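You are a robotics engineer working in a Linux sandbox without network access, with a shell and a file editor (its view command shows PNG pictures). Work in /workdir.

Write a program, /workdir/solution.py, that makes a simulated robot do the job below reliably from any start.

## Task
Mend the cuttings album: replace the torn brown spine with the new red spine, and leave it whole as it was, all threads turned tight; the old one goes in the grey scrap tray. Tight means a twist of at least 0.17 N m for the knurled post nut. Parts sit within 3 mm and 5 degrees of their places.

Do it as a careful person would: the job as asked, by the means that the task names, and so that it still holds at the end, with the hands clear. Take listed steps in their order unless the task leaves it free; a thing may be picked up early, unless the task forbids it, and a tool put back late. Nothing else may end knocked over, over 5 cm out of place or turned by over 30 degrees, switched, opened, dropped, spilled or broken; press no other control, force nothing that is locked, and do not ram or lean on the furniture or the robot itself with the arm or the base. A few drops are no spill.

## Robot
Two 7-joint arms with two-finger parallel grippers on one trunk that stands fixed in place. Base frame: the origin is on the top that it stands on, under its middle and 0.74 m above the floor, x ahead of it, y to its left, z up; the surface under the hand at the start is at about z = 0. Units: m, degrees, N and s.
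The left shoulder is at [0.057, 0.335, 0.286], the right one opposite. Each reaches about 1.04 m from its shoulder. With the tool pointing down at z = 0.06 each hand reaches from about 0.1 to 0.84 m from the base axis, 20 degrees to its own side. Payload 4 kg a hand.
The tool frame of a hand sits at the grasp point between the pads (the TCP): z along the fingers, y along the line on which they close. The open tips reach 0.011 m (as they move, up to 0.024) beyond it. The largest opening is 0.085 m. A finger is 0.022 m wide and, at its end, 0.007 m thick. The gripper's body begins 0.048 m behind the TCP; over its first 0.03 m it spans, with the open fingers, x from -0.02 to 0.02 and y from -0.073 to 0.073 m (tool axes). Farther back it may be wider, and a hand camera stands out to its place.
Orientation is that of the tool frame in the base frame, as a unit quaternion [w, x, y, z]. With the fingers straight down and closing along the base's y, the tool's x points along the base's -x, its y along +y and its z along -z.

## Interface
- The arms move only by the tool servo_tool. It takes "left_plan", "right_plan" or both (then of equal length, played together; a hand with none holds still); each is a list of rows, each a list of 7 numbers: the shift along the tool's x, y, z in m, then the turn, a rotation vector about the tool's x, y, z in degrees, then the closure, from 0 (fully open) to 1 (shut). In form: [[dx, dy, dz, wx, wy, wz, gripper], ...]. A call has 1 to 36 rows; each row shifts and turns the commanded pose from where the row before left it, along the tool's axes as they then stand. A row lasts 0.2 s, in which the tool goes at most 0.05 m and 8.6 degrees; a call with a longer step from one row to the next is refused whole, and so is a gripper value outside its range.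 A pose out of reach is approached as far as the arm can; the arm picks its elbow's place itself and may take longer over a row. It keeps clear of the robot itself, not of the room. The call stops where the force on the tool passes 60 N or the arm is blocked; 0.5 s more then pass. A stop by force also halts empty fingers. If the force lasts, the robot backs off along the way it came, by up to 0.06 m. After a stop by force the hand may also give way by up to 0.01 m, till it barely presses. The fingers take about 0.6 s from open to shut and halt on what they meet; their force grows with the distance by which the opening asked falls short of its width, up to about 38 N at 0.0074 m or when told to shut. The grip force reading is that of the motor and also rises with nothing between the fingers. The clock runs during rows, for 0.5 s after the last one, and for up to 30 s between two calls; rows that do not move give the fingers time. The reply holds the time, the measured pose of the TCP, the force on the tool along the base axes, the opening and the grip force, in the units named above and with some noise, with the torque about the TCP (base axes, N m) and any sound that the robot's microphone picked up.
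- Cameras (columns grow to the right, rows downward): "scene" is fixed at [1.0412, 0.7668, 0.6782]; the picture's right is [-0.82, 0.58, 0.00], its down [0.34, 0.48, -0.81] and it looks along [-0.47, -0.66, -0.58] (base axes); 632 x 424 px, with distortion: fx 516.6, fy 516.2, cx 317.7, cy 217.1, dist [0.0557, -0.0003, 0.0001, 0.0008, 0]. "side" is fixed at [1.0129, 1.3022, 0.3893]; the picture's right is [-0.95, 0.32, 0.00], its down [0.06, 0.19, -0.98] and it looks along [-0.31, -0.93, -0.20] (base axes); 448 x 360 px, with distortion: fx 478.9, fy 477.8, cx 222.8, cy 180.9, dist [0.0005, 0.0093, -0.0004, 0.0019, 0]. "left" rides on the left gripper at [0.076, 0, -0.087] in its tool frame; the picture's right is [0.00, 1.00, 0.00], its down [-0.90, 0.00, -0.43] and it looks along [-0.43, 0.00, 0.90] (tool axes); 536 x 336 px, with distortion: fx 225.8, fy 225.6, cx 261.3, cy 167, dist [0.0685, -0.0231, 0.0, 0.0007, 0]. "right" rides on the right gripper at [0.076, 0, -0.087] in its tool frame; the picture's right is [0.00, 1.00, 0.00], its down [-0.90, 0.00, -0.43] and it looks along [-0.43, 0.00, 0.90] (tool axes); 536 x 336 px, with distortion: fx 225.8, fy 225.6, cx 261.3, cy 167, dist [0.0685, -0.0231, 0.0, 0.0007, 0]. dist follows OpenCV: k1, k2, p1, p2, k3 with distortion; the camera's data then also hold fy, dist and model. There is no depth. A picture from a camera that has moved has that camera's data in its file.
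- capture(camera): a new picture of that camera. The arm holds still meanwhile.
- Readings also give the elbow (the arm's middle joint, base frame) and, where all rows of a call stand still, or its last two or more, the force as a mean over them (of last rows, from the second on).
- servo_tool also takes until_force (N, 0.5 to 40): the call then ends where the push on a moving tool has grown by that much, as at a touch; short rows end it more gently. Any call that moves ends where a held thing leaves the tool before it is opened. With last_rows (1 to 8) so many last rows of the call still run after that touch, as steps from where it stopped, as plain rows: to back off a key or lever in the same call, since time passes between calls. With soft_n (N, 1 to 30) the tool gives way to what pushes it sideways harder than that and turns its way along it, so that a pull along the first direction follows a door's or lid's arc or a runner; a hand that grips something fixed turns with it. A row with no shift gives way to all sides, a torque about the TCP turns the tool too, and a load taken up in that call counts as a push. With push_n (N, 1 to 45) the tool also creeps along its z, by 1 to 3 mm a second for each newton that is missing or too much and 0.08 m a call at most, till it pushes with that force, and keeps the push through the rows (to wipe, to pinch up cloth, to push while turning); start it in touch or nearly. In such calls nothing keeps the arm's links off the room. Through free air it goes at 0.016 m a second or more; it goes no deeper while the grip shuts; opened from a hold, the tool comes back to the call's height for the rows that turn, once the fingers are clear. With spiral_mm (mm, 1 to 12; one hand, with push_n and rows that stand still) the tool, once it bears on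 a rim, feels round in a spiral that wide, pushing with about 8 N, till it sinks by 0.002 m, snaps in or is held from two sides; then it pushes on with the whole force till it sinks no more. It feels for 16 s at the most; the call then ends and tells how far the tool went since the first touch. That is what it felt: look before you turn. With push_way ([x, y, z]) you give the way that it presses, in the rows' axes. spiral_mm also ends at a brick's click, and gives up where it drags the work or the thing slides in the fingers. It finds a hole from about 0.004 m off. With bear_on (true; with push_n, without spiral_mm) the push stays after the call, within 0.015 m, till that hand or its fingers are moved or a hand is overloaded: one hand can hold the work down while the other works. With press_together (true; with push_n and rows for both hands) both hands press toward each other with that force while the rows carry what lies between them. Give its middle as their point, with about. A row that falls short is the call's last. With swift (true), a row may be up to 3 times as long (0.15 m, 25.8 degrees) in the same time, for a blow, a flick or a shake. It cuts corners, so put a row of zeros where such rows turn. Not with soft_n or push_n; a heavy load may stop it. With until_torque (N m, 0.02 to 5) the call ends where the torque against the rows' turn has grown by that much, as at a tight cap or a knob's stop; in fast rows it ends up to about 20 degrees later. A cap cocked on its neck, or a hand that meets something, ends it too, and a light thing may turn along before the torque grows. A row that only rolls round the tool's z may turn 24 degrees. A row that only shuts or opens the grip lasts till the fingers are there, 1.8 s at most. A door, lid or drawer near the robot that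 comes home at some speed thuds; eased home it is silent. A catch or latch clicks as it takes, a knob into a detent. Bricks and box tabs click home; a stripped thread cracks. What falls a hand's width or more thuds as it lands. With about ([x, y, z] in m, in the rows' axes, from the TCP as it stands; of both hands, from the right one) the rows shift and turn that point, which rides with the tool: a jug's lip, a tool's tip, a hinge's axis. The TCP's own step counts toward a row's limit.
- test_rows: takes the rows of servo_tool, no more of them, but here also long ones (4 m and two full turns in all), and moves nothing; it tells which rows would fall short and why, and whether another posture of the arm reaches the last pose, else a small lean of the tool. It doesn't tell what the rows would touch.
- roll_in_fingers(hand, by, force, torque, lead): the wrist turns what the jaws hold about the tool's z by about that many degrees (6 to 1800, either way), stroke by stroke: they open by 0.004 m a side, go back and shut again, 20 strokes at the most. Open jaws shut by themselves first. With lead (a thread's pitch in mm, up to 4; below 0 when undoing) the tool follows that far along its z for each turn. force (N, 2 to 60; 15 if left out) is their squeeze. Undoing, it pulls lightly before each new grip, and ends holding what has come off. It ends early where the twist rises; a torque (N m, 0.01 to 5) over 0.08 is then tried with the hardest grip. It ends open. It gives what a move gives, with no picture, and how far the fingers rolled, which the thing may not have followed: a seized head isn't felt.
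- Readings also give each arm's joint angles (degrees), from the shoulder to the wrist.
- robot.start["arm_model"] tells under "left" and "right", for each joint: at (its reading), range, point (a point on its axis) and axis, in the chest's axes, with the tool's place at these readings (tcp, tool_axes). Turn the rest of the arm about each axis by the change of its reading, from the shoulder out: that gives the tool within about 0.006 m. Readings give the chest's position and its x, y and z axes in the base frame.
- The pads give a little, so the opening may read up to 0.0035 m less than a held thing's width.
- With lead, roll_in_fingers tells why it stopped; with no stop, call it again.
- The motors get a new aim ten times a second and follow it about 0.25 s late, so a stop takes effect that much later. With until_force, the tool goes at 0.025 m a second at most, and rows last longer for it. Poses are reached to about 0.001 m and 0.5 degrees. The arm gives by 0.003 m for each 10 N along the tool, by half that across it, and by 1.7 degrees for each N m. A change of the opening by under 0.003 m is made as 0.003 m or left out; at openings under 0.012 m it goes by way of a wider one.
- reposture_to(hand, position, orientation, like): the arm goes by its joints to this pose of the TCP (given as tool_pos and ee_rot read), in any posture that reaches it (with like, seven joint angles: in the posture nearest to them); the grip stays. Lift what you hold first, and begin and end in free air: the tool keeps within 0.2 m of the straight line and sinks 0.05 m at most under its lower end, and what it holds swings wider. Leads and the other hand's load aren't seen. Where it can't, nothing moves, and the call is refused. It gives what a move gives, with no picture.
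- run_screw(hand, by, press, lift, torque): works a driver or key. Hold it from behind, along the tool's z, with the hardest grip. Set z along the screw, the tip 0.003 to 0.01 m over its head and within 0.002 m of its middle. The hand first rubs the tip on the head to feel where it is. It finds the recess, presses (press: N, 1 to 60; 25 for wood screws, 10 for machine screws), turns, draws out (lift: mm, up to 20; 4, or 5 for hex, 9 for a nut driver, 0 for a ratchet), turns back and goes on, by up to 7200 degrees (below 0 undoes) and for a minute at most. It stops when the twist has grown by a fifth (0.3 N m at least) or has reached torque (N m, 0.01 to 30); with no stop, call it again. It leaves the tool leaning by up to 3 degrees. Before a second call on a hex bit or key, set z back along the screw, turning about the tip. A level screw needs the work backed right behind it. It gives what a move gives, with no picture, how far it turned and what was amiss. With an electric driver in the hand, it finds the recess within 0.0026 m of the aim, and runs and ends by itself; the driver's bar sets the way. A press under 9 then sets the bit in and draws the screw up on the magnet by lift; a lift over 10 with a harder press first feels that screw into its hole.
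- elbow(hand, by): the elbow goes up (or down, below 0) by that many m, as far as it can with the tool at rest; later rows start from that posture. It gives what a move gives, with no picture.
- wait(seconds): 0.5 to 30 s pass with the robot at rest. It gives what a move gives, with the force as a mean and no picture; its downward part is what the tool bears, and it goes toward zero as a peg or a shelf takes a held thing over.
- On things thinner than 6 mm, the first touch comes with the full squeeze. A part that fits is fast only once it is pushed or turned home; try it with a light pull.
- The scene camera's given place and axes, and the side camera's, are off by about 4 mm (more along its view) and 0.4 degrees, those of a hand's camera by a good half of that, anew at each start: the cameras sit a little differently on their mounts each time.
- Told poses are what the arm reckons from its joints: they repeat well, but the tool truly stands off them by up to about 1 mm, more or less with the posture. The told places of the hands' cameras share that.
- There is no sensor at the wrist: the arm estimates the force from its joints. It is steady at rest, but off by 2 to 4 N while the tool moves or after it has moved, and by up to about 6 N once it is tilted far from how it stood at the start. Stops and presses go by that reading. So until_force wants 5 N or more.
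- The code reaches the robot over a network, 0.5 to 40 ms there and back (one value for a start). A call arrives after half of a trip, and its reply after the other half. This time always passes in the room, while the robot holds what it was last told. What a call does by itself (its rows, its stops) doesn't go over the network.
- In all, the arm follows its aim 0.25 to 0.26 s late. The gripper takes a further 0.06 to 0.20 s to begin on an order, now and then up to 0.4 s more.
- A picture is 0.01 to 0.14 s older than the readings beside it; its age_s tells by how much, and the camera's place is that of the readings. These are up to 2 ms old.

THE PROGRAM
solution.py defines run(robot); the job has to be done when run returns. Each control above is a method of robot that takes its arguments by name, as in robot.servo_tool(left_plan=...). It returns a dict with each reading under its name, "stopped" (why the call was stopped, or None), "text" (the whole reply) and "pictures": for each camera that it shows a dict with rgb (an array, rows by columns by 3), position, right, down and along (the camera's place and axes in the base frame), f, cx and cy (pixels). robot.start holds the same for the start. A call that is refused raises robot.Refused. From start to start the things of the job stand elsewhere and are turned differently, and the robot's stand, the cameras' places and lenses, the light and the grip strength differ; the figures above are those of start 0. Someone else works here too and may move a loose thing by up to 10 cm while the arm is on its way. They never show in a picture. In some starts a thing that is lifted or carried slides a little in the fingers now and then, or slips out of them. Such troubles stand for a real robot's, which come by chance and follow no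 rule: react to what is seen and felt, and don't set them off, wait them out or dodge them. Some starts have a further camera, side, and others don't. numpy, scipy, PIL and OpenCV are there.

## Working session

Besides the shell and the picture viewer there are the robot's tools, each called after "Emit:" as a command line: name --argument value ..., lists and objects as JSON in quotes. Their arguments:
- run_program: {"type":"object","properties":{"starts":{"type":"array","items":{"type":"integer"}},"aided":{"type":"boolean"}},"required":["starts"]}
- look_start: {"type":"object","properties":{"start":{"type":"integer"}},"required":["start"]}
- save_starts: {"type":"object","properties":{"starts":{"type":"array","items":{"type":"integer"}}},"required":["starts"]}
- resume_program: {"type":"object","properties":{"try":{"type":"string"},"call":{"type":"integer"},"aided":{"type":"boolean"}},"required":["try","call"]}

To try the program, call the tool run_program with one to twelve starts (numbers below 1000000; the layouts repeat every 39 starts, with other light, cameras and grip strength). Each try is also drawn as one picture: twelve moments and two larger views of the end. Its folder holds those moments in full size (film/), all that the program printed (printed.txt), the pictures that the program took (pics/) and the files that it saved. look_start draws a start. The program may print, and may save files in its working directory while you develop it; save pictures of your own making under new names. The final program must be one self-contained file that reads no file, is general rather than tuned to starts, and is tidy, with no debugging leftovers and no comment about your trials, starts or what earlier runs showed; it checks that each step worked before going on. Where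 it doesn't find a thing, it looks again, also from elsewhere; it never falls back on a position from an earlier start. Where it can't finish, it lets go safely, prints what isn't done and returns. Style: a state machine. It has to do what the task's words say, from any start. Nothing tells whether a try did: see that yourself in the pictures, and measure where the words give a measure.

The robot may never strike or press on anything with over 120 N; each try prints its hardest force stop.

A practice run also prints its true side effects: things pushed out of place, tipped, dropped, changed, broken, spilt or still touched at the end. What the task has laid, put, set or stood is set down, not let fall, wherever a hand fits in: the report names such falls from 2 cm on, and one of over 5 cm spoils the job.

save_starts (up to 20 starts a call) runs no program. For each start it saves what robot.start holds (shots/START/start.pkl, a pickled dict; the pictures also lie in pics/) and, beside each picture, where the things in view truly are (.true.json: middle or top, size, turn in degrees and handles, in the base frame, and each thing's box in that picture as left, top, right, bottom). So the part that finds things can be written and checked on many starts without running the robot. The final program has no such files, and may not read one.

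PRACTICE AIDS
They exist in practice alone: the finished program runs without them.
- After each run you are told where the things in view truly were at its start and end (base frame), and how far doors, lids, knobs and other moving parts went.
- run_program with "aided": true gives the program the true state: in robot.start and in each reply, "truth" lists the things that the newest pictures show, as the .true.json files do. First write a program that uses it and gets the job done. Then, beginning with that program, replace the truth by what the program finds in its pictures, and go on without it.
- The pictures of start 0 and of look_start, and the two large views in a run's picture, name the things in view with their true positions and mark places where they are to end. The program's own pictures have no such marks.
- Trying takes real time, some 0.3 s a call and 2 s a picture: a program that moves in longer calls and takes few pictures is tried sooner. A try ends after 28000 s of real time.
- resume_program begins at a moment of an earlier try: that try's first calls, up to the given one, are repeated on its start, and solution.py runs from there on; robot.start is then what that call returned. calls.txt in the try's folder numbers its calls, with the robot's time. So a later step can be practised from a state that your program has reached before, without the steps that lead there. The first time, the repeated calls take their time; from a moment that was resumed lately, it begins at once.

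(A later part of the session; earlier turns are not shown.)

Emit:
run_program --starts '[59,60,62,63,66,67,68,70,72,73]' --aided true

```text
start 59: the program ran to its end; ended at 1517 s after 951 calls; force stops 0; side effects: none; picture: runs/017_start59/film.png
truly, at the start (base frame, m): green album block middle [0.55, 0.007, 0.03], turned 111.0 degrees; new red spine middle [0.504, 0.305, 0.026], turned 72.0 degrees; packing strip middle [0.611, 0.031, 0.043], turned 111.0 degrees; brass clamp bar middle [0.611, 0.031, 0.05], turned 111.0 degrees; knurled post nut middle [0.639, -0.039, 0.059], turned 111.0 degrees; knurled post nut middle [0.584, 0.1, 0.059], turned 111.0 degrees; torn brown spine middle [0.613, 0.031, 0.023], turned 111.0 degrees; grey scrap tray top [0.557, -0.33, 0.004], turned 93.0 degrees; spine rest middle [0.502, 0.306, 0.018], turned 72.0 degrees; grey scrap tray middle [0.557, -0.33, 0.015], turned 93.0 degrees; album leaflet middle [0.184, 0.001, 0.133], turned 82.0 degrees; small yellow t-shirt middle [0.302, -0.503, 0.043], its own corners (two of the hem, then the upper outer ends) [[0.364, -0.515, 0.007], [0.285, -0.528, 0.007], [0.278, -0.435, 0.026], [0.357, -0.56, 0.006]], the middle of its top edge [0.211, -0.449, 0.006], 15% lying open
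truly, at the end (base frame, m): green album block middle [0.55, 0.006, 0.03], turned 111.0 degrees; new red spine middle [0.61, 0.271, 0.017], turned 76.0 degrees; packing strip middle [0.554, 0.008, 0.035], turned 112.0 degrees; brass clamp bar middle [0.49, -0.018, 0.036], turned 111.0 degrees; knurled post nut middle [0.553, -0.084, 0.037], turned 160.0 degrees; knurled post nut middle [0.492, 0.073, 0.037], turned 111.0 degrees; torn brown spine middle [0.569, -0.331, 0.008], turned 93.0 degrees; grey scrap tray top [0.557, -0.33, 0.004], turned 93.0 degrees; red patch lead middle [0.394, 0.499, 0.003]; red patch plug middle [0.281, 0.517, 0.007], turned 90.0 degrees; red patch plug middle [0.281, 0.483, 0.007], turned 90.0 degrees; white patch plug middle [0.281, 0.544, 0.007], turned 90.0 degrees; white patch lead middle [0.394, 0.56, 0.003]; white patch plug middle [0.281, 0.578, 0.007], turned 90.0 degrees; small yellow t-shirt middle [0.302, -0.503, 0.043], its own corners (two of the hem, then the upper outer ends) [[0.364, -0.515, 0.007], [0.285, -0.528, 0.007], [0.278, -0.435, 0.026], [0.357, -0.56, 0.006]], the middle of its top edge [0.211, -0.449, 0.006], 15% lying open; small linen hamper middle [0.305, -0.502, 0.045], turned 90.0 degrees
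truly, parts that move: blue mailer right front ear turns from 90 (shut) to 0 (open) degrees: -0 at the start, -0 to -0 on the way, -0 at the end
509 Trouble while taking the post nuts off: the post nut slipped out of the fingers.
546 Trouble while taking the post nuts off: the post nut slipped out of the fingers.
744 Trouble while fitting the red spine: the red spine slipped out of the fingers.
862 Trouble while clearing the hand after trouble: the red spine is nowhere to be seen.
995 Trouble while clearing the hand after trouble: the red spine is nowhere to be seen.
1116 Trouble while clearing the hand after trouble: the red spine is nowhere to be seen.
1236 Trouble while clearing the hand after trouble: the red spine is nowhere to be seen.
1373 Trouble while clearing the hand after trouble: the red spine is nowhere to be seen.
1507 Trouble while clearing the hand after trouble: the red spine is nowhere to be seen.
1507 Not done: fitting the red spine; putting the packing strip back; putting the clamp bar back; turning the post nuts tight; checking the finished album.

start 60: the program ran to its end; ended at 1517 s after 767 calls; force stops 0; side effects: none; picture: runs/017_start60/film.png
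truly, at the start (base frame, m): green album block middle [0.552, 0.006, 0.03], turned 118.0 degrees; new red spine middle [0.507, 0.339, 0.026], turned -87.0 degrees; packing strip middle [0.61, 0.037, 0.043], turned 118.0 degrees; brass clamp bar middle [0.61, 0.037, 0.05], turned 118.0 degrees; knurled post nut middle [0.645, -0.029, 0.059], turned 118.0 degrees; knurled post nut middle [0.574, 0.103, 0.059], turned 118.0 degrees; torn brown spine middle [0.611, 0.038, 0.023], turned 118.0 degrees; grey scrap tray top [0.514, -0.305, 0.004], turned 91.0 degrees; grey scrap tray middle [0.514, -0.305, 0.015], turned 91.0 degrees; spine rest middle [0.517, 0.295, 0.018], turned 85.0 degrees; album leaflet middle [0.244, -0.034, 0.133], turned 107.0 degrees; small yellow t-shirt middle [0.302, -0.503, 0.043], its own corners (two of the hem, then the upper outer ends) [[0.365, -0.515, 0.007], [0.286, -0.527, 0.007], [0.279, -0.435, 0.026], [0.357, -0.56, 0.006]], the middle of its top edge [0.211, -0.449, 0.006], 15% lying open; small linen hamper middle [0.305, -0.502, 0.045], turned 90.0 degrees
truly, at the end (base frame, m): green album block middle [0.551, 0.004, 0.03], turned 118.0 degrees; new red spine middle [0.611, 0.036, 0.023], turned 118.0 degrees; packing strip middle [0.609, 0.035, 0.043], turned 118.0 degrees; brass clamp bar middle [0.609, 0.035, 0.05], turned 118.0 degrees; knurled post nut middle [0.645, -0.031, 0.059], turned 157.0 degrees; knurled post nut middle [0.574, 0.102, 0.059], turned 134.0 degrees; torn brown spine middle [0.515, -0.314, 0.008], turned 89.0 degrees; grey scrap tray top [0.515, -0.305, 0.004], turned 91.0 degrees; red patch lead middle [0.394, 0.5, 0.003]; red patch plug middle [0.281, 0.483, 0.007], turned 90.0 degrees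; red patch plug middle [0.281, 0.517, 0.007], turned 90.0 degrees; white patch plug middle [0.281, 0.544, 0.007], turned 90.0 degrees; white patch lead middle [0.394, 0.56, 0.003]; white patch plug middle [0.281, 0.578, 0.007], turned 90.0 degrees; album leaflet middle [0.244, -0.034, 0.133], turned 107.0 degrees; small yellow t-shirt middle [0.302, -0.503, 0.043], its own corners (two of the hem, then the upper outer ends) [[0.365, -0.515, 0.007], [0.286, -0.527, 0.007], [0.279, -0.435, 0.026], [0.357, -0.56, 0.006]], the middle of its top edge [0.211, -0.449, 0.006], 15% lying open
truly, parts that move: blue mailer right front ear turns from 90 (shut) to 0 (open) degrees: -0 at the start, -0 to -0 on the way, -0 at the end
276 Trouble while taking the post nuts off: the post nut slipped out of the fingers.
615 Trouble while taking the packing strip off: the packing strip slipped out of the fingers.
687 Trouble while putting the brown spine in the tray: the brown spine slipped out of the fingers.
858 Trouble while fitting the red spine: the red spine slipped out of the fingers.
918 Trouble while putting the packing strip back: the packing strip slipped out of the fingers.
1352 Trouble while turning the post nuts tight: there is no nut between the fingers.
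1517 The album is mended.

start 62: the program ran to its end; ended at 53 s after 52 calls; force stops 0; side effects: none; picture: runs/017_start62/film.png
truly, at the start (base frame, m): green album block middle [0.621, -0.099, 0.03], turned 83.0 degrees; new red spine middle [0.479, 0.249, 0.007], turned 104.0 degrees; packing strip middle [0.687, -0.107, 0.043], turned 83.0 degrees; brass clamp bar middle [0.687, -0.107, 0.05], turned 83.0 degrees; knurled post nut middle [0.678, -0.181, 0.059], turned 83.0 degrees; knurled post nut middle [0.695, -0.032, 0.059], turned 83.0 degrees; torn brown spine middle [0.688, -0.107, 0.023], turned 83.0 degrees; grey scrap tray top [0.507, -0.429, 0.004], turned 80.0 degrees; album leaflet middle [0.26, -0.01, 0.133], turned 71.0 degrees; spine rest middle [0.521, 0.238, 0.018], turned 104.0 degrees; grey scrap tray middle [0.507, -0.429, 0.015], turned 80.0 degrees; small yellow t-shirt middle [0.302, -0.603, 0.043], its own corners (two of the hem, then the upper outer ends) [[0.364, -0.615, 0.007], [0.285, -0.628, 0.007], [0.278, -0.535, 0.026], [0.357, -0.66, 0.006]], the middle of its top edge [0.211, -0.549, 0.006], 15% lying open; small linen hamper middle [0.305, -0.602, 0.045], turned 90.0 degrees
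truly, at the end (base frame, m): green album block middle [0.621, -0.099, 0.03], turned 83.0 degrees; new red spine middle [0.479, 0.249, 0.007], turned 104.0 degrees; packing strip middle [0.687, -0.107, 0.043], turned 83.0 degrees; brass clamp bar middle [0.687, -0.107, 0.05], turned 83.0 degrees; knurled post nut middle [0.678, -0.181, 0.059], turned 83.0 degrees; knurled post nut middle [0.695, -0.032, 0.059], turned 83.0 degrees; torn brown spine middle [0.688, -0.107, 0.023], turned 83.0 degrees; grey scrap tray top [0.507, -0.429, 0.004], turned 80.0 degrees; white patch lead middle [0.394, 0.46, 0.003]; white patch plug middle [0.281, 0.478, 0.007], turned 90.0 degrees; white patch plug middle [0.281, 0.444, 0.007], turned 90.0 degrees; red patch plug middle [0.281, 0.417, 0.007], turned 90.0 degrees; red patch lead middle [0.394, 0.399, 0.003]; red patch plug middle [0.281, 0.383, 0.007], turned 90.0 degrees; album leaflet middle [0.26, -0.01, 0.133], turned 71.0 degrees; grey scrap tray middle [0.507, -0.429, 0.015], turned 80.0 degrees
37 Trouble while finding the album, the new spine and the tray: the right arm did not get through: it fell short.
39 Trouble while finding the album, the new spine and the tray: the right arm did not get through: it fell short.
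41 Trouble while finding the album, the new spine and the tray: the right arm did not get through: it fell short.
42 Trouble while finding the album, the new spine and the tray: the right arm did not get through: it fell short.
44 Trouble while finding the album, the new spine and the tray: the right arm did not get through: it fell short.
45 Trouble while finding the album, the new spine and the tray: the right arm did not get through: it fell short.
46 Trouble while finding the album, the new spine and the tray: the right arm did not get through: it fell short.
46 Not done: finding the album, the new spine and the tray; taking the post nuts off; taking the clamp bar off; taking the packing strip off; putting the brown spine in the tray; fitting the red spine; putting the packing strip back; putting the clamp bar back; turning the post nuts tight; checking the finished album.

start 63: the program ran to its end; ended at 360 s after 161 calls; force stops 0; side effects: none; picture: runs/017_start63/film.png
truly, at the start (base frame, m): green album block middle [0.584, 0.109, 0.03], turned 107.0 degrees; new red spine middle [0.474, 0.449, 0.026], turned 89.0 degrees; packing strip middle [0.648, 0.128, 0.043], turned 107.0 degrees; brass clamp bar middle [0.648, 0.128, 0.05], turned 107.0 degrees; knurled post nut middle [0.669, 0.056, 0.059], turned 107.0 degrees; knurled post nut middle [0.626, 0.2, 0.059], turned 107.0 degrees; torn brown spine middle [0.649, 0.128, 0.023], turned 107.0 degrees; grey scrap tray top [0.532, -0.209, 0.004], turned 79.0 degrees; album leaflet middle [0.246, 0.033, 0.133], turned 74.0 degrees; spine rest middle [0.473, 0.449, 0.018], turned 89.0 degrees; grey scrap tray middle [0.532, -0.209, 0.015], turned 79.0 degrees; blue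 patch plug middle [0.519, 0.289, -0.143], turned 90.0 degrees; blue patch plug middle [0.519, 0.255, -0.143], turned 90.0 degrees; yellow patch plug middle [0.519, 0.317, -0.143], turned 90.0 degrees; red patch lead middle [0.394, 0.6, 0.003]; yellow patch plug middle [0.519, 0.351, -0.143], turned 90.0 degrees
truly, at the end (base frame, m): green album block middle [0.584, 0.109, 0.03], turned 107.0 degrees; new red spine middle [0.474, 0.449, 0.026], turned 89.0 degrees; packing strip middle [0.648, 0.128, 0.043], turned 107.0 degrees; brass clamp bar middle [0.648, 0.128, 0.05], turned 107.0 degrees; knurled post nut middle [0.669, 0.056, 0.059], turned 107.0 degrees; knurled post nut middle [0.532, 0.181, 0.037], turned 91.0 degrees; torn brown spine middle [0.649, 0.128, 0.023], turned 107.0 degrees; grey scrap tray top [0.532, -0.209, 0.004], turned 79.0 degrees; small yellow t-shirt middle [0.302, -0.403, 0.043], its own corners (two of the hem, then the upper outer ends) [[0.365, -0.415, 0.007], [0.286, -0.427, 0.007], [0.279, -0.335, 0.026], [0.357, -0.46, 0.006]], the middle of its top edge [0.211, -0.349, 0.006], 15% lying open; small linen hamper middle [0.305, -0.402, 0.045], turned 90.0 degrees; grey scrap tray middle [0.532, -0.209, 0.015], turned 79.0 degrees; small folded green t-shirt middle [0.419, 0.053, -0.119], turned 91.0 degrees; small folded blue t-shirt middle [0.421, 0.061, -0.14], turned 89.0 degrees; blue patch plug middle [0.519, 0.255, -0.143], turned 90.0 degrees; album leaflet middle [0.246, 0.033, 0.133], turned 74.0 degrees; blue patch plug middle [0.519, 0.289, -0.143], turned 90.0 degrees
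314 Trouble while taking the post nuts off: the left arm did not get through: it fell short.
318 Trouble while clearing the hand after trouble: the left arm did not get through: it fell short.
319 Trouble while clearing the hand after trouble: the left arm did not get through: it fell short.
337 Trouble while taking the post nuts off: the left arm did not get through: it fell short.
338 Trouble while clearing the hand after trouble: the left arm did not get through: it fell short.
340 Trouble while clearing the hand after trouble: the left arm did not get through: it fell short.
358 Trouble while taking the post nuts off: the left arm did not get through: it fell short.
358 Not done: taking the post nuts off; taking the clamp bar off; taking the packing strip off; putting the brown spine in the tray; fitting the red spine; putting the packing strip back; putting the clamp bar back; turning the post nuts tight; checking the finished album.
360 Trouble while leaving the rest undone: the left arm did not get through: it fell short.

start 66: the program ran to its end; ended at 349 s after 158 calls; force stops 0; side effects: none; picture: runs/017_start66/film.png
truly, at the start (base frame, m): green album block middle [0.516, 0.115, 0.03], turned 106.0 degrees; new red spine middle [0.501, 0.44, 0.026], turned 122.0 degrees; packing strip middle [0.579, 0.133, 0.043], turned 106.0 degrees; brass clamp bar middle [0.579, 0.133, 0.05], turned 106.0 degrees; knurled post nut middle [0.599, 0.061, 0.059], turned 106.0 degrees; knurled post nut middle [0.559, 0.205, 0.059], turned 106.0 degrees; torn brown spine middle [0.581, 0.134, 0.023], turned 106.0 degrees; grey scrap tray top [0.558, -0.22, 0.004], turned 101.0 degrees; album leaflet middle [0.253, 0.088, 0.133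], turned 88.0 degrees; grey scrap tray middle [0.558, -0.22, 0.015], turned 101.0 degrees; spine rest middle [0.5, 0.439, 0.018], turned 122.0 degrees; small yellow t-shirt middle [0.302, -0.403, 0.043], its own corners (two of the hem, then the upper outer ends) [[0.365, -0.415, 0.007], [0.286, -0.427, 0.007], [0.279, -0.335, 0.026], [0.357, -0.46, 0.006]], the middle of its top edge [0.211, -0.349, 0.006], 15% lying open; small linen hamper middle [0.305, -0.402, 0.045], turned 90.0 degrees
truly, at the end (base frame, m): green album block middle [0.515, 0.115, 0.03], turned 106.0 degrees; new red spine middle [0.501, 0.44, 0.026], turned 122.0 degrees; packing strip middle [0.579, 0.133, 0.043], turned 106.0 degrees; brass clamp bar middle [0.579, 0.133, 0.05], turned 106.0 degrees; knurled post nut middle [0.599, 0.061, 0.059], turned 106.0 degrees; knurled post nut middle [0.464, 0.188, 0.037], turned 107.0 degrees; torn brown spine middle [0.58, 0.134, 0.023], turned 106.0 degrees; grey scrap tray top [0.558, -0.22, 0.004], turned 101.0 degrees; small yellow t-shirt middle [0.302, -0.403, 0.043], its own corners (two of the hem, then the upper outer ends) [[0.365, -0.415, 0.007], [0.286, -0.427, 0.007], [0.279, -0.335, 0.026], [0.357, -0.46, 0.006]], the middle of its top edge [0.211, -0.349, 0.006], 15% lying open; small linen hamper middle [0.305, -0.402, 0.045], turned 90.0 degrees; grey scrap tray middle [0.558, -0.22, 0.015], turned 101.0 degrees; album leaflet middle [0.253, 0.088, 0.133], turned 88.0 degrees; spine rest middle [0.5, 0.439, 0.018], turned 122.0 degrees
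314 Trouble while taking the post nuts off: the left arm does not reach.
317 Trouble while clearing the hand after trouble: the left arm did not get through: it fell short.
319 Trouble while clearing the hand after trouble: the left arm did not get through: it fell short.
320 Trouble while clearing the hand after trouble: the left arm did not get through: it fell short.
344 Trouble while taking the post nuts off: the left arm did not get through: it fell short.
346 Trouble while clearing the hand after trouble: the left arm did not get through: it fell short.
348 Trouble while clearing the hand after trouble: the left arm did not get through: it fell short.
348 Not done: taking the post nuts off; taking the clamp bar off; taking the packing strip off; putting the brown spine in the tray; fitting the red spine; putting the packing strip back; putting the clamp bar back; turning the post nuts tight; checking the finished album.
350 Trouble while leaving the rest undone: the left arm did not get through: it fell short.

start 67: the program ran to its end; ended at 1457 s after 766 calls; force stops 0; side effects: none; picture: runs/017_start67/film.png
truly, at the start (base frame, m): green album block middle [0.604, 0.112, 0.03], turned 94.0 degrees; new red spine middle [0.484, 0.416, 0.026], turned 84.0 degrees; packing strip middle [0.67, 0.117, 0.043], turned 94.0 degrees; brass clamp bar middle [0.67, 0.117, 0.05], turned 94.0 degrees; knurled post nut middle [0.675, 0.042, 0.059], turned 94.0 degrees; knurled post nut middle [0.665, 0.191, 0.059], turned 94.0 degrees; torn brown spine middle [0.672, 0.117, 0.023], turned 94.0 degrees; grey scrap tray top [0.509, -0.188, 0.004], turned 86.0 degrees; grey scrap tray middle [0.509, -0.188, 0.015], turned 86.0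 degrees; album leaflet middle [0.211, -0.021, 0.133], turned 102.0 degrees; small yellow t-shirt middle [0.302, -0.403, 0.043], its own corners (two of the hem, then the upper outer ends) [[0.364, -0.415, 0.007], [0.285, -0.428, 0.007], [0.278, -0.335, 0.026], [0.357, -0.46, 0.006]], the middle of its top edge [0.211, -0.349, 0.006], 15% lying open; small linen hamper middle [0.305, -0.402, 0.045], turned 90.0 degrees; spine rest middle [0.47, 0.42, 0.018], turned 83.0 degrees
truly, at the end (base frame, m): green album block middle [0.604, 0.113, 0.03], turned 94.0 degrees; new red spine middle [0.672, 0.118, 0.023], turned 94.0 degrees; packing strip middle [0.67, 0.118, 0.043], turned 94.0 degrees; brass clamp bar middle [0.67, 0.119, 0.05], turned 94.0 degrees; knurled post nut middle [0.675, 0.043, 0.059], turned -44.0 degrees; knurled post nut middle [0.664, 0.193, 0.059], turned -25.0 degrees; torn brown spine middle [0.518, -0.191, 0.008], turned 87.0 degrees; grey scrap tray top [0.509, -0.188, 0.004], turned 86.0 degrees; small yellow t-shirt middle [0.302, -0.403, 0.043], its own corners (two of the hem, then the upper outer ends) [[0.364, -0.415, 0.007], [0.285, -0.428, 0.007], [0.278, -0.335, 0.026], [0.357, -0.46, 0.006]], the middle of its top edge [0.211, -0.349, 0.006], 15% lying open; small linen hamper middle [0.305, -0.402, 0.045], turned 90.0 degrees; red patch plug middle [0.281, 0.583, 0.007], turned 90.0 degrees; red patch lead middle [0.394, 0.599, 0.003]; spine rest middle [0.47, 0.42, 0.018], turned 83.0 degrees; red patch plug middle [0.281, 0.617, 0.007], turned 90.0 degrees; white patch plug middle [0.281, 0.644, 0.007], turned 90.0 degrees; white patch lead middle [0.394, 0.66, 0.003]
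truly, parts that move: blue mailer right front ear turns from 90 (shut) to 0 (open) degrees: -0 at the start, -0 to -0 on the way, -0 at the end; blue mailer front wall turns from 90 (shut) to 0 (open) degrees: 0 at the start, 0 to 0 on the way, 0 at the end
532 Trouble while taking the clamp bar off: the clamp bar slipped out of the fingers.
600 Trouble while taking the packing strip off: the packing strip slipped out of the fingers.
697 Trouble while fitting the red spine: the red spine slipped out of the fingers.
758 Trouble while fitting the red spine: the red spine slipped out of the fingers.
831 Trouble while putting the packing strip back: the packing strip slipped out of the fingers.
887 Trouble while putting the packing strip back: the packing strip slipped out of the fingers.
926 Trouble while putting the clamp bar back: the clamp bar slipped out of the fingers.
998 Trouble while turning the post nuts tight: the post nut slipped out of the fingers.
1457 The album is mended.

start 68: the program ran to its end; ended at 1549 s after 947 calls; force stops 0; side effects: none; picture: runs/017_start68/film.png
truly, at the start (base frame, m): green album block middle [0.459, 0.018, 0.03], turned 65.0 degrees; new red spine middle [0.535, 0.31, 0.004], turned 74.0 degrees; packing strip middle [0.519, -0.009, 0.043], turned 65.0 degrees; brass clamp bar middle [0.519, -0.009, 0.05], turned 65.0 degrees; knurled post nut middle [0.487, -0.077, 0.059], turned 65.0 degrees; knurled post nut middle [0.55, 0.059, 0.059], turned 65.0 degrees; torn brown spine middle [0.52, -0.01, 0.023], turned 65.0 degrees; grey scrap tray top [0.441, -0.345, 0.004], turned 91.0 degrees; spine rest middle [0.414, 0.317, 0.018], turned 98.0 degrees; album leaflet middle [0.192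, 0.049, 0.133], turned 91.0 degrees; grey scrap tray middle [0.441, -0.345, 0.015], turned 91.0 degrees; small yellow t-shirt middle [0.252, -0.503, 0.043], its own corners (two of the hem, then the upper outer ends) [[0.314, -0.515, 0.007], [0.235, -0.528, 0.007], [0.228, -0.435, 0.026], [0.307, -0.56, 0.006]], the middle of its top edge [0.161, -0.449, 0.006], 15% lying open
truly, at the end (base frame, m): green album block middle [0.459, 0.019, 0.03], turned 65.0 degrees; new red spine middle [0.635, -0.066, 0.017], turned 65.0 degrees; packing strip middle [0.464, 0.016, 0.035], turned 65.0 degrees; brass clamp bar middle [0.4, 0.046, 0.036], turned 65.0 degrees; knurled post nut middle [0.396, -0.046, 0.037], turned 65.0 degrees; knurled post nut middle [0.468, 0.107, 0.037], turned 51.0 degrees; torn brown spine middle [0.448, -0.347, 0.008], turned 91.0 degrees; grey scrap tray top [0.441, -0.345, 0.004], turned 91.0 degrees; red patch lead middle [0.344, 0.499, 0.003]; white patch lead middle [0.344, 0.56, 0.003]; red patch plug middle [0.231, 0.517, 0.007], turned 90.0 degrees; red patch plug middle [0.231, 0.483, 0.007], turned 90.0 degrees; white patch plug middle [0.231, 0.544, 0.007], turned 90.0 degrees; white patch plug middle [0.231, 0.578, 0.007], turned 90.0 degrees; grey scrap tray middle [0.441, -0.345, 0.015], turned 91.0 degrees; small yellow t-shirt middle [0.252, -0.503, 0.043], its own corners (two of the hem, then the upper outer ends) [[0.314, -0.515, 0.007], [0.235, -0.528, 0.007], [0.228, -0.435, 0.026], [0.307, -0.56, 0.006]], the middle of its top edge [0.161, -0.449, 0.006], 15% lying open
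721 Trouble while fitting the red spine: the red spine slipped out of the fingers.
867 Trouble while clearing the hand after trouble: the red spine is nowhere to be seen.
1006 Trouble while clearing the hand after trouble: the red spine is nowhere to be seen.
1144 Trouble while clearing the hand after trouble: the red spine is nowhere to be seen.
1277 Trouble while clearing the hand after trouble: the red spine is nowhere to be seen.
1397 Trouble while clearing the hand after trouble: the red spine is nowhere to be seen.
1540 Trouble while clearing the hand after trouble: the red spine is nowhere to be seen.
1540 Not done: fitting the red spine; putting the packing strip back; putting the clamp bar back; turning the post nuts tight; checking the finished album.

start 70: the program ran to its end; ended at 1535 s after 789 calls; force stops 0; side effects: none; picture: runs/017_start70/film.png
truly, at the start (base frame, m): green album block middle [0.572, -0.074, 0.03], turned 117.0 degrees; new red spine middle [0.562, 0.261, 0.007], turned -84.0 degrees; packing strip middle [0.63, -0.044, 0.043], turned 117.0 degrees; brass clamp bar middle [0.63, -0.044, 0.05], turned 117.0 degrees; knurled post nut middle [0.665, -0.11, 0.059], turned 117.0 degrees; knurled post nut middle [0.596, 0.023, 0.059], turned 117.0 degrees; torn brown spine middle [0.632, -0.043, 0.023], turned 117.0 degrees; grey scrap tray top [0.519, -0.421, 0.004], turned 92.0 degrees; grey scrap tray middle [0.519, -0.421, 0.015], turned 92.0 degrees; spine rest middle [0.515, 0.245, 0.018], turned 95.0 degrees; album leaflet middle [0.219, -0.035, 0.133], turned 102.0 degrees
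truly, at the end (base frame, m): green album block middle [0.572, -0.075, 0.03], turned 118.0 degrees; new red spine middle [0.631, -0.044, 0.023], turned 118.0 degrees; packing strip middle [0.631, -0.044, 0.043], turned 118.0 degrees; brass clamp bar middle [0.63, -0.045, 0.05], turned 118.0 degrees; knurled post nut middle [0.665, -0.11, 0.059], turned -23.0 degrees; knurled post nut middle [0.595, 0.022, 0.059], turned -22.0 degrees; torn brown spine middle [0.508, -0.436, 0.008], turned 95.0 degrees; grey scrap tray top [0.519, -0.421, 0.004], turned 92.0 degrees; white patch lead middle [0.394, 0.46, 0.003]; white patch plug middle [0.281, 0.478, 0.007], turned 90.0 degrees; white patch plug middle [0.281, 0.444, 0.007], turned 90.0 degrees; red patch plug middle [0.281, 0.417, 0.007], turned 90.0 degrees; red patch lead middle [0.394, 0.4, 0.003]; red patch plug middle [0.281, 0.383, 0.007], turned 90.0 degrees; album leaflet middle [0.219, -0.035, 0.133], turned 102.0 degrees; grey scrap tray middle [0.519, -0.421, 0.015], turned 92.0 degrees
520 Trouble while taking the post nuts off: the post nut slipped out of the fingers.
602 Trouble while taking the clamp bar off: the clamp bar slipped out of the fingers.
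695 Trouble while putting the brown spine in the tray: the brown spine slipped out of the fingers.
765 Trouble while putting the brown spine in the tray: the brown spine slipped out of the fingers.
868 Trouble while fitting the red spine: the red spine does not come free.
1031 Trouble while putting the clamp bar back: the clamp bar slipped out of the fingers.
1535 The album is mended.

start 72: the program ran to its end; ended at 1426 s after 918 calls; force stops 0; side effects: none; picture: runs/017_start72/film.png
truly, at the start (base frame, m): green album block middle [0.503, 0.017, 0.03], turned 66.0 degrees; new red spine middle [0.534, 0.411, 0.007], turned -90.0 degrees; packing strip middle [0.563, -0.01, 0.043], turned 66.0 degrees; brass clamp bar middle [0.563, -0.01, 0.05], turned 66.0 degrees; knurled post nut middle [0.533, -0.079, 0.059], turned 66.0 degrees; knurled post nut middle [0.594, 0.058, 0.059], turned 66.0 degrees; torn brown spine middle [0.565, -0.011, 0.023], turned 66.0 degrees; grey scrap tray top [0.511, -0.323, 0.004], turned 82.0 degrees; spine rest middle [0.479, 0.326, 0.018], turned 85.0 degrees; grey scrap tray middle [0.511, -0.323, 0.015], turned 82.0 degrees; album leaflet middle [0.184, -0.04, 0.133], turned 94.0 degrees; small yellow t-shirt middle [0.302, -0.503, 0.043], its own corners (two of the hem, then the upper outer ends) [[0.365, -0.515, 0.007], [0.286, -0.527, 0.007], [0.279, -0.435, 0.026], [0.357, -0.56, 0.006]], the middle of its top edge [0.211, -0.449, 0.006], 15% lying open; small linen hamper middle [0.305, -0.502, 0.045], turned 90.0 degrees; red patch lead middle [0.394, 0.5, 0.003]; red patch plug middle [0.281, 0.483, 0.007], turned 90.0 degrees
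truly, at the end (base frame, m): green album block middle [0.503, 0.017, 0.03], turned 66.0 degrees; new red spine middle [0.534, 0.411, 0.007], turned -90.0 degrees; packing strip middle [0.507, 0.015, 0.035], turned 66.0 degrees; brass clamp bar middle [0.444, 0.043, 0.036], turned 66.0 degrees; knurled post nut middle [0.441, -0.049, 0.037], turned 65.0 degrees; knurled post nut middle [0.51, 0.108, 0.037], turned 122.0 degrees; torn brown spine middle [0.55, -0.283, 0.044], turned 70.0 degrees; grey scrap tray top [0.511, -0.323, 0.004], turned 82.0 degrees; red patch lead middle [0.394, 0.5, 0.003]; red patch plug middle [0.281, 0.517, 0.007], turned 90.0 degrees; red patch plug middle [0.281, 0.483, 0.007], turned 90.0 degrees; white patch plug middle [0.281, 0.544, 0.007], turned 90.0 degrees; white patch lead middle [0.394, 0.56, 0.003]; white patch plug middle [0.281, 0.578, 0.007], turned 90.0 degrees; small yellow t-shirt middle [0.302, -0.503, 0.043], its own corners (two of the hem, then the upper outer ends) [[0.365, -0.515, 0.007], [0.286, -0.527, 0.007], [0.279, -0.435, 0.026], [0.357, -0.56, 0.006]], the middle of its top edge [0.211, -0.449, 0.006], 15% lying open; album leaflet middle [0.184, -0.04, 0.133], turned 94.0 degrees
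280 Trouble while taking the post nuts off: the post nut slipped out of the fingers.
406 Trouble while taking the post nuts off: the fingers do not get down round the post nut.
838 Trouble while putting the brown spine in the tray: the brown spine slipped out of the fingers.
905 Trouble while putting the brown spine in the tray: the brown spine slipped out of the fingers.
976 Trouble while clearing the hand after trouble: the brown spine is nowhere to be seen.
1086 Trouble while clearing the hand after trouble: the brown spine is nowhere to be seen.
1190 Trouble while clearing the hand after trouble: the brown spine is nowhere to be seen.
1296 Trouble while clearing the hand after trouble: the brown spine is nowhere to be seen.
1419 Trouble while clearing the hand after trouble: the brown spine is nowhere to be seen.
1419 Not done: putting the brown spine in the tray; fitting the red spine; putting the packing strip back; putting the clamp bar back; turning the post nuts tight; checking the finished album.

start 73: the program ran to its end; ended at 1523 s after 1069 calls; force stops 0; side effects: none; picture: runs/017_start73/film.png
truly, at the start (base frame, m): green album block middle [0.572, 0.038, 0.03], turned 88.0 degrees; new red spine middle [0.611, 0.335, 0.007], turned -88.0 degrees; packing strip middle [0.638, 0.036, 0.043], turned 88.0 degrees; brass clamp bar middle [0.638, 0.036, 0.05], turned 88.0 degrees; knurled post nut middle [0.635, -0.039, 0.059], turned 88.0 degrees; knurled post nut middle [0.641, 0.111, 0.059], turned 88.0 degrees; torn brown spine middle [0.64, 0.036, 0.023], turned 88.0 degrees; grey scrap tray top [0.546, -0.311, 0.004], turned 85.0 degrees; grey scrap tray middle [0.546, -0.311, 0.015], turned 85.0 degrees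; album leaflet middle [0.243, 0.001, 0.133], turned 71.0 degrees; spine rest middle [0.511, 0.347, 0.018], turned 68.0 degrees; small yellow t-shirt middle [0.302, -0.503, 0.043], its own corners (two of the hem, then the upper outer ends) [[0.365, -0.515, 0.007], [0.286, -0.527, 0.007], [0.279, -0.435, 0.026], [0.357, -0.56, 0.006]], the middle of its top edge [0.211, -0.449, 0.006], 15% lying open; small linen hamper middle [0.305, -0.502, 0.045], turned 90.0 degrees; red patch lead middle [0.394, 0.5, 0.003]
truly, at the end (base frame, m): green album block middle [0.573, 0.038, 0.03], turned 88.0 degrees; new red spine middle [0.64, 0.036, 0.023], turned 88.0 degrees; packing strip middle [0.638, 0.036, 0.043], turned 88.0 degrees; brass clamp bar middle [0.639, 0.036, 0.05], turned 88.0 degrees; knurled post nut middle [0.54, -0.046, 0.037], turned 73.0 degrees; knurled post nut middle [0.608, 0.116, 0.037], turned -166.0 degrees; torn brown spine middle [0.552, -0.312, 0.008], turned 85.0 degrees; grey scrap tray top [0.546, -0.311, 0.004], turned 85.0 degrees; red patch lead middle [0.394, 0.5, 0.003]; red patch plug middle [0.281, 0.483, 0.007], turned 90.0 degrees; red patch plug middle [0.281, 0.517, 0.007], turned 90.0 degrees; white patch plug middle [0.281, 0.544, 0.007], turned 90.0 degrees; white patch lead middle [0.394, 0.56, 0.003]; white patch plug middle [0.281, 0.578, 0.007], turned 90.0 degrees; small yellow t-shirt middle [0.302, -0.503, 0.043], its own corners (two of the hem, then the upper outer ends) [[0.365, -0.515, 0.007], [0.286, -0.527, 0.007], [0.279, -0.435, 0.026], [0.357, -0.56, 0.006]], the middle of its top edge [0.211, -0.449, 0.006], 15% lying open; small linen hamper middle [0.305, -0.502, 0.045], turned 90.0 degrees
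281 Trouble while taking the post nuts off: the post nut slipped out of the fingers.
348 Trouble while clearing the hand after trouble: the post nut is nowhere to be seen.
824 Trouble while fitting the red spine: the red spine slipped out of the fingers.
926 Trouble while putting the packing strip back: the packing strip slipped out of the fingers.
1004 Trouble while turning the post nuts tight: the post nut slipped out of the fingers.
1095 Trouble while turning the post nuts tight: the fingers do not get down round the post nut.
1183 Trouble while turning the post nuts tight: the fingers do not get down round the post nut.
1266 Trouble while turning the post nuts tight: the fingers do not get down round the post nut.
1350 Trouble while turning the post nuts tight: the fingers do not get down round the post nut.
1432 Trouble while turning the post nuts tight: the fingers do not get down round the post nut.
1513 Trouble while turning the post nuts tight: the fingers do not get down round the post nut.
1513 Not done: turning the post nuts tight; checking the finished album.
```

```bash
cd /workdir; f(){ sed 's/\["\(left\|right\) joints allow[^"]*",\? \?//' | cut -c1-330; }; sed -n 26,33p runs/017_start62/moves.txt | f; echo; grep -E "^(10[0-9]|11[0-6]) " runs/017_start63/moves.txt | f
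```

```text
32 34.2 servo r n2 | 600.3 -96.7 120.1 y93.3 p0.0 r0.0 | e -0.4 1.2 -0.1 y-0.0 p0.0 r0.0 | J [ 175  -60  119   71   51   76 -140] el [ 0.42 -0.34  0.5 ] F [0.1, -1.0, 2.3] w85.1 ]
33 35.0 elbow r n0 | 600.3 -96.8 120.7 y93.3 p0.0 r0.0 | e  | J [ 175  -60  119   71   51   76 -140] el [ 0.42 -0.35  0.5 ] F [0.1, -0.9, 2.0] w85.1 ['right hand out of reach, approached as far as the arm can: row 1']
35 37.2 servo r n6 | 601.2 -99.8 271.0 y93.2 p-0.6 r-0.4 | e 3.0 -0.7 59.0 y0.1 p-0.6 r0.4 | J [ 175  -63   88   56   68  106 -142] el [ 0.43 -0.35  0.48] F [-1.0, 0.2, -0.4] w85.1 ['right hand out of reach, approached as far as the arm can: row 5 (row 5: joint 1 at its end (1 is at the shoulder); short by 0.023 m and 1.0 degree
36 37.9 servo r n1 | 601.1 -99.9 271.1 y93.2 p-0.6 r-0.4 | e 0.1 0.1 -0.1 y0.0 p0.0 r0.0 | J [ 175  -63   88   56   68  106 -142] el [ 0.43 -0.35  0.48] F [-1.0, 0.2, -0.4] w85.1 ]
37 38.6 servo l n1 | 360.3 500.4 329.6 y89.6 p-0.2 r0.1 | e -0.4 -0.3 0.4 y0.4 p-0.2 r-0.1 | J [-22   5   8  97  -1  78 121] el [0.09 0.35 0.71] F [0.1, -1.1, -0.8] w85.1 ]
38 39.3 servo r n2 | 601.3 -100.2 277.7 y93.2 p-0.6 r-0.4 | e 0.9 0.2 52.3 y0.0 p0.0 r0.0 | J [ 175  -61   90   55   66  105 -141] el [ 0.42 -0.35  0.5 ] F [-1.0, 0.4, -1.2] w85.1 ['right hand out of reach, approached as far as the arm can: row 1 (row 1: joint 1 at its end (1 is at the shoulder); short by 0.023 m and 0.0 degrees
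39 40.0 servo r n1 | 601.4 -100.2 277.4 y93.2 p-0.6 r-0.4 | e 0.0 -0.1 0.3 y0.0 p0.0 r0.0 | J [ 175  -61   90   55   66  105 -141] el [ 0.42 -0.35  0.5 ] F [-1.0, 0.4, -1.2] w85.1 ]
40 40.7 servo r n2 | 602.2 -101.7 282.4 y92.7 p-1.0 r-0.2 | e 2.0 -0.4 47.6 y0.6 p-0.4 r-0.2 | J [ 175  -61   90   54   65  106 -141] el [ 0.42 -0.35  0.5 ] F [-1.1, 0.3, -0.8] w85.1 ['right hand out of reach, approached as far as the arm can: row 1 (row 1: joint 1 at its end (1 is at the shoulder); short by 0.022 m and 0.0 degr

100 299.1 servo l n1 | 533.1 180.1 101.4 y136.9 p0.4 r0.1 | e 0.2 -0.0 -0.3 y-0.0 p-0.1 r-0.1 | J [172 -43 143  94  30  53   3] el [0.34 0.35 0.6 ] F [-0.2, 0.4, -0.3] w24.1 ]
101 300.1 elbow l n0 | 533.3 180.0 101.1 y136.9 p0.4 r0.1 | e  | J [175 -42 149  94  26  51   6] el [0.34 0.34 0.6 ] F [-0.2, 1.3, -0.8] w24.1 ['left hand out of reach, approached as far as the arm can: row 1']
102 300.9 servo l n1 | 533.1 180.5 100.7 y136.9 p0.4 r0.2 | e -0.1 -0.3 0.4 y-0.0 p-0.0 r-0.2 | J [174 -42 147  94  27  52   6] el [0.34 0.34 0.6 ] F [0.2, 0.4, -0.7] w24.1 ]
103 301.6 servo l n1 | 533.0 180.3 101.5 y136.9 p0.3 r-0.4 | e -0.0 -0.1 -0.4 y-0.0 p-0.1 r0.4 | J [174 -42 146  95  29  52   4] el [0.34 0.34 0.6 ] F [-0.9, 0.2, -1.1] w24.1 ]
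104 302.3 servo l n1 | 532.5 179.7 101.5 y136.9 p0.4 r0.1 | e 0.0 0.7 -0.4 y-0.0 p-0.1 r-0.1 | J [173 -42 144  94  30  52   3] el [0.34 0.35 0.6 ] F [-1.3, 1.6, -0.8] w24.1 ]
105 303.1 servo l n1 | 533.2 180.2 100.7 y136.9 p0.4 r0.2 | e 0.2 -0.1 0.4 y-0.0 p-0.0 r-0.2 | J [171 -44 142  94  32  53   1] el [0.35 0.36 0.59] F [-0.5, 0.1, -1.2] w24.1 ]
107 303.9 servo l n1 | 531.9 182.3 101.0 y136.9 p1.8 r1.1 | e -0.3 -0.3 -0.3 y0.1 p0.1 r-0.1 | J [168 -44 139  96  33  52   1] el [0.34 0.37 0.59] F [-0.9, 0.3, -2.1] w24.1 ]
108 305.1 elbow l n0 | 531.7 182.2 100.8 y136.9 p1.7 r1.1 | e  | J [175 -40 151  96  22  49  10] el [0.33 0.34 0.61] F [0.1, 0.2, -0.2] w24.1 ['left hand out of reach, approached as far as the arm can: row 1']
109 305.8 servo l n1 | 532.4 181.1 67.2 y136.8 p1.8 r0.9 | e 0.8 0.2 0.2 y0.2 p0.1 r0.2 | J [174 -44 148  97  29  45   5] el [0.35 0.34 0.59] F [-0.4, 0.4, 0.4] w24.1 ]
110 306.6 elbow l n0 | 532.1 181.5 67.3 y136.8 p1.9 r1.0 | e  | J [174 -44 148  97  29  45   5] el [0.35 0.34 0.59] F [-0.4, 0.4, 0.2] w24.1 ['left hand out of reach, approached as far as the arm can: row 1']
111 308.4 servo l n6 | 532.7 182.1 59.0 y136.8 p1.8 r0.9 | e 0.5 -0.6 -2.7 y0.2 p0.1 r0.2 | J [169 -48 139  98  39  48  -4] el [0.37 0.37 0.57] F [-1.2, 0.5, 4.7] w24.1 ]
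112 309.7 servo l n1 | 532.7 182.4 58.9 y136.9 p1.9 r1.0 | e -0.2 -0.2 0.1 y-0.1 p0.0 r-0.1 | J [169 -48 139  98  39  48  -3] el [0.37 0.37 0.57] F [0.1, 0.4, 0.7] w36.4 ]
113 311.2 servo l n4 | 532.2 182.4 107.5 y136.9 p1.9 r1.0 | e -0.4 0.3 2.5 y0.0 p0.0 r0.0 | J [165 -46 132  96  38  55  -3] el [0.35 0.39 0.58] F [0.6, 1.2, -0.9] w36.4 ]
115 312.2 servo l n1 | 532.2 181.7 129.4 y136.9 p1.8 r0.9 | e 0.5 0.5 -0.3 y0.0 p-0.0 r0.1 | J [164 -44 130  94  37  58  -2] el [0.34 0.39 0.59] F [0.4, 0.9, -0.7] w36.4 ]
116 314.3 servo l n6 | 637.4 87.6 128.5 y126.1 p0.4 r0.6 | e -43.9 11.3 0.6 y-4.1 p0.4 r-0.6 | J [175 -74  96  60  72  93  -1] el [0.46 0.35 0.41] F [-0.1, 0.6, -0.4] w36.4 ['left hand out of reach, approached as far as the arm can: row 5 (row 5: joint 1 at its end (1 is at the shoulder); short by 0.014 m and 1.0 degrees)', "lef
```

```bash
cd /workdir; g(){ sed -E 's/\| e [^|]*\|//; s/ F \[.*w[0-9.]+ .*(out of reach).*/ OUT/; s/ F \[.*//' | cut -c1-150; }; sed -n 1,26p runs/017_start62/moves.txt | g; echo; grep -E "^(4[0-9]|5[0-9]|6[0-9]|8[0-9]|9[0-9]) " runs/017_start63/moves.txt | g | awk 'NR%1==0' | grep -v "servo l n1 "
```

```text
4 1.7 servo l n1 | 542.4 25.2 329.4 y0.0 p0.0 r0.0  J [ 25  39 -18  48  11  94 142] el [0.3  0.23 0.61]
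5 3.2 servo l n5 | 488.0 167.9 331.0 y11.4 p-0.1 r-0.4  J [  9  21 -17  77   6  83 143] el [0.21 0.31 0.68]
6 4.9 servo l n6 | 417.1 349.2 331.1 y54.3 p-0.2 r-0.1  J [ -8   7  -5  95   1  78 128] el [0.11 0.34 0.7 ]
7 6.4 servo l n5 | 360.4 499.6 330.8 y89.5 p-0.2 r0.0  J [-22   5   8  97  -1  78 121] el [0.09 0.35 0.71]
8 7.7 servo r n4 | 373.6 -268.7 321.4 y-29.0 p-0.1 r-0.3  J [116 -24  79 103  24  82 110] el [ 0.14 -0.48  0.67]
9 9.1 elbow r n0 | 373.4 -268.7 321.2 y-28.7 p-0.1 r-0.2  J [110 -12  87 104  13  78 126] el [ 0.1 -0.4  0.7] OUT
10 12.2 servo r n9 | 586.5 -109.9 321.9 y-41.1 p0.0 r0.4  J [175 -56  92  52  61 108  87] el [ 0.4  -0.35  0.53] OUT
11 13.1 elbow r n0 | 586.3 -109.8 322.1 y-41.1 p-0.1 r0.3  J [175 -55  94  52  59 107  88] el [ 0.4  -0.35  0.53] OUT
12 14.6 servo r n5 | 601.4 -97.7 179.4 y-41.7 p-0.1 r0.0  J [173 -65  99  67  64  92  80] el [ 0.44 -0.36  0.47]
13 15.9 elbow r n0 | 601.1 -97.5 179.9 y-41.6 p-0.1 r0.1  J [175 -57 115  67  50  84  87] el [ 0.41 -0.35  0.52] OUT
15 17.7 servo r n6 | 601.6 -96.8 180.1 y-82.7 p-0.1 r-0.2  J [176 -57 116  66  49  84  46] el [ 0.41 -0.34  0.52]
16 18.5 elbow r n0 | 601.6 -97.1 179.7 y-82.6 p-0.1 r-0.2  J [175 -57 116  66  50  84  46] el [ 0.41 -0.34  0.52] OUT
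17 20.0 servo r n5 | 601.5 -97.5 180.1 y-116.8 p0.2 r-0.0  J [175 -57 116  66  49  83  12] el [ 0.41 -0.34  0.52]
18 20.8 elbow r n0 | 601.4 -97.4 180.0 y-116.8 p0.2 r-0.0  J [175 -57 116  66  49  83  12] el [ 0.41 -0.34  0.52] OUT
19 21.7 servo r n2 | 601.8 -96.5 124.6 y-116.8 p0.0 r0.0  J [175 -60 118  71  52  77  10] el [ 0.42 -0.35  0.5 ]
20 22.5 elbow r n0 | 601.6 -96.6 125.1 y-116.8 p0.2 r-0.0  J [175 -60 118  71  52  77  10] el [ 0.42 -0.35  0.5 ] OUT
22 23.5 servo r n2 | 602.0 -96.6 170.7 y-116.8 p0.2 r-0.0  J [175 -58 116  67  50  82  11] el [ 0.41 -0.35  0.52]
23 25.3 servo r n6 | 601.0 -97.0 169.9 y-157.5 p-0.1 r-0.0  J [175 -58 116  67  50  82 -29] el [ 0.41 -0.34  0.52]
24 26.1 elbow r n0 | 600.8 -97.4 170.2 y-157.5 p-0.1 r-0.0  J [175 -57 116  67  50  82 -29] el [ 0.41 -0.34  0.52] OUT
25 27.6 servo r n5 | 602.2 -97.0 169.5 y168.3 p0.1 r0.1  J [175 -58 116  67  50  82 -64] el [ 0.41 -0.34  0.52]
26 28.4 elbow r n0 | 602.3 -97.1 169.4 y168.4 p0.1 r0.1  J [175 -58 116  67  50  82 -63] el [ 0.41 -0.34  0.52] OUT
28 30.1 servo r n6 | 601.2 -96.6 169.2 y127.0 p0.2 r0.1  J [ 175  -57  116   67   50   82 -105] el [ 0.41 -0.34  0.52]
29 30.9 elbow r n0 | 601.2 -96.4 169.1 y127.2 p0.3 r0.0  J [ 175  -58  116   67   50   82 -105] el [ 0.41 -0.34  0.52] OUT
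30 32.5 servo r n5 | 601.5 -97.1 169.4 y93.1 p0.0 r0.0  J [ 176  -57  118   67   49   82 -138] el [ 0.41 -0.34  0.52]
31 33.3 elbow r n0 | 601.8 -97.3 169.5 y93.2 p0.0 r0.0  J [ 176  -57  118   67   49   82 -138] el [ 0.41 -0.34  0.52] OUT
32 34.2 servo r n2 | 600.3 -96.7 120.1 y93.3 p0.0 r0.0  J [ 175  -60  119   71   51   76 -140] el [ 0.42 -0.34  0.5 ]

40 50.9 servo l n5 | 565.2 103.4 180.7 y116.4 p0.1 r0.4  J [176 -48 127  75  38  75  15] el [0.37 0.34 0.57]
41 51.7 elbow l n0 | 565.4 103.5 180.9 y116.2 p0.1 r0.2  J [176 -48 127  75  38  75  15] el [0.37 0.34 0.57] OUT
42 52.7 servo l n2 | 565.4 102.3 125.1 y115.7 p0.1 r0.2  J [175 -53 127  80  43  69  12] el [0.39 0.34 0.54]
43 53.5 elbow l n0 | 565.3 102.7 125.4 y115.7 p0.1 r0.2  J [175 -53 127  80  43  69  12] el [0.39 0.34 0.54] OUT
45 54.5 servo l n2 | 565.2 103.0 169.5 y115.7 p0.2 r0.1  J [175 -50 124  76  41  74  13] el [0.38 0.34 0.56]
46 56.2 servo l n6 | 565.4 102.6 169.8 y156.9 p0.0 r0.0  J [176 -49 126  76  40  74 -27] el [0.38 0.34 0.56]
47 57.1 elbow l n0 | 565.4 102.6 169.9 y156.7 p-0.0 r-0.1  J [176 -49 126  76  40  74 -27] el [0.38 0.34 0.56] OUT
48 58.6 servo l n5 | 565.3 103.2 169.8 y-169.2 p0.1 r0.1  J [175 -49 126  76  40  74 -61] el [0.38 0.34 0.56]
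49 59.5 elbow l n0 | 565.4 103.2 169.9 y-169.4 p0.1 r0.1  J [175 -49 126  76  40  74 -61] el [0.38 0.34 0.56] OUT
51 61.2 servo l n6 | 565.6 102.7 170.0 y-128.3 p0.1 r0.0  J [ 175  -50  125   76   40   74 -102] el [0.38 0.34 0.56]
52 62.1 elbow l n0 | 565.5 102.7 169.8 y-128.6 p0.1 r0.0  J [ 175  -50  125   76   40   74 -102] el [0.38 0.34 0.56] OUT
53 63.6 servo l n5 | 564.9 103.5 169.9 y-93.7 p0.2 r-0.0  J [ 175  -50  126   76   40   74 -137] el [0.38 0.34 0.56]
54 64.5 elbow l n0 | 564.9 103.2 170.1 y-93.9 p0.1 r0.1  J [ 175  -50  126   76   40   74 -137] el [0.38 0.34 0.56] OUT
55 65.4 servo l n2 | 565.3 103.2 119.7 y-94.5 p0.1 r-0.1  J [ 176  -53  128   80   43   68 -139] el [0.39 0.34 0.54]
56 66.2 elbow l n0 | 565.2 103.2 119.6 y-94.5 p0.2 r-0.0  J [ 176  -53  128   80   43   68 -139] el [0.39 0.34 0.54] OUT
59 69.0 servo l n5 | 582.7 129.9 128.9 y-129.9 p0.2 r-0.1  J [ 170  -56  119   78   50   74 -103] el [0.4  0.38 0.52]
60 70.4 elbow l n0 | 582.7 129.6 129.4 y-129.8 p0.1 r0.0  J [175 -50 134  78  37  67 -96] el [0.38 0.34 0.56] OUT
61 72.1 servo l n5 | 599.4 157.3 128.3 y-166.0 p-0.1 r-0.1  J [170 -54 126  76  44  71 -60] el [0.4  0.38 0.54]
62 73.3 elbow l n0 | 599.6 157.1 128.7 y-166.0 p0.0 r-0.1  J [174 -50 138  76  34  67 -53] el [0.38 0.34 0.56] OUT
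63 74.8 servo l n4 | 612.5 178.6 129.2 y165.6 p0.0 r0.3  J [168 -54 128  75  42  71 -27] el [0.39 0.38 0.54]
64 76.2 elbow l n0 | 612.7 178.2 129.7 y165.6 p0.2 r0.3  J [175 -49 145  74  28  65 -18] el [0.37 0.34 0.57] OUT
65 77.5 servo l n4 | 626.5 199.7 128.8 y136.7 p-0.2 r0.2  J [168 -54 131  72  40  71   6] el [0.39 0.38 0.54]
66 78.9 elbow l n0 | 626.2 199.0 128.6 y136.7 p-0.2 r0.1  J [175 -49 148  72  26  66  15] el [0.38 0.34 0.56] OUT
69 81.4 servo l n2 | 627.3 200.2 97.2 y137.2 p-0.0 r-0.1  J [172 -53 142  74  33  64  10] el [0.39 0.36 0.54]
80 227.0 roll_ l n0 | 627.0 200.1 84.4 y-53.5 p-0.0 r-0.5  J [ 167  -59  129   75   45   68 -167] el [0.41 0.4  0.51]
85 281.4 roll_ l n0 | 626.5 200.2 90.8 y-53.5 p-0.2 r-0.1  J [ 166  -58  128   75   46   68 -168] el [0.41 0.4  0.51]
87 283.2 servo l n3 | 626.3 200.0 96.4 y-53.5 p-0.3 r0.0  J [ 166  -58  128   75   46   69 -168] el [0.41 0.4  0.52]
90 285.7 servo l n5 | 606.2 196.2 103.6 y-90.0 p0.2 r0.0  J [ 163  -59  120   79   52   72 -137] el [0.41 0.42 0.51]
91 287.5 elbow l n0 | 606.4 195.9 103.9 y-89.8 p0.3 r0.0  J [ 175  -49  149   78   27   60 -121] el [0.37 0.34 0.57] OUT
92 289.0 servo l n5 | 586.1 191.6 102.8 y-127.7 p0.1 r-0.1  J [167 -52 132  83  40  63 -95] el [0.38 0.39 0.55]
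93 290.4 elbow l n0 | 586.6 190.7 103.3 y-127.5 p0.1 r-0.1  J [175 -47 149  83  27  58 -85] el [0.36 0.34 0.58] OUT
94 291.9 servo l n5 | 565.1 187.1 103.2 y-164.3 p0.2 r-0.1  J [167 -50 132  88  40  61 -61] el [0.37 0.38 0.56]
95 293.2 elbow l n0 | 565.1 186.8 103.4 y-164.1 p0.2 r-0.1  J [175 -44 149  88  27  55 -50] el [0.35 0.34 0.59] OUT
96 294.6 servo l n4 | 549.5 184.3 102.7 y166.4 p0.6 r0.2  J [167 -47 134  92  39  58 -32] el [0.36 0.38 0.57]
97 295.7 elbow l n0 | 549.0 183.8 102.9 y166.4 p0.6 r0.2  J [172 -44 143  92  31  54 -26] el [0.35 0.35 0.59] OUT
98 297.1 servo l n4 | 533.3 180.2 103.9 y136.8 p0.4 r0.1  J [165 -48 128  94  43  59  -7] el [0.36 0.4  0.57]
99 298.4 elbow l n0 | 532.8 180.5 103.8 y136.9 p0.4 r0.1  J [173 -42 144  94  29  53   4] el [0.34 0.35 0.6 ] OUT
```

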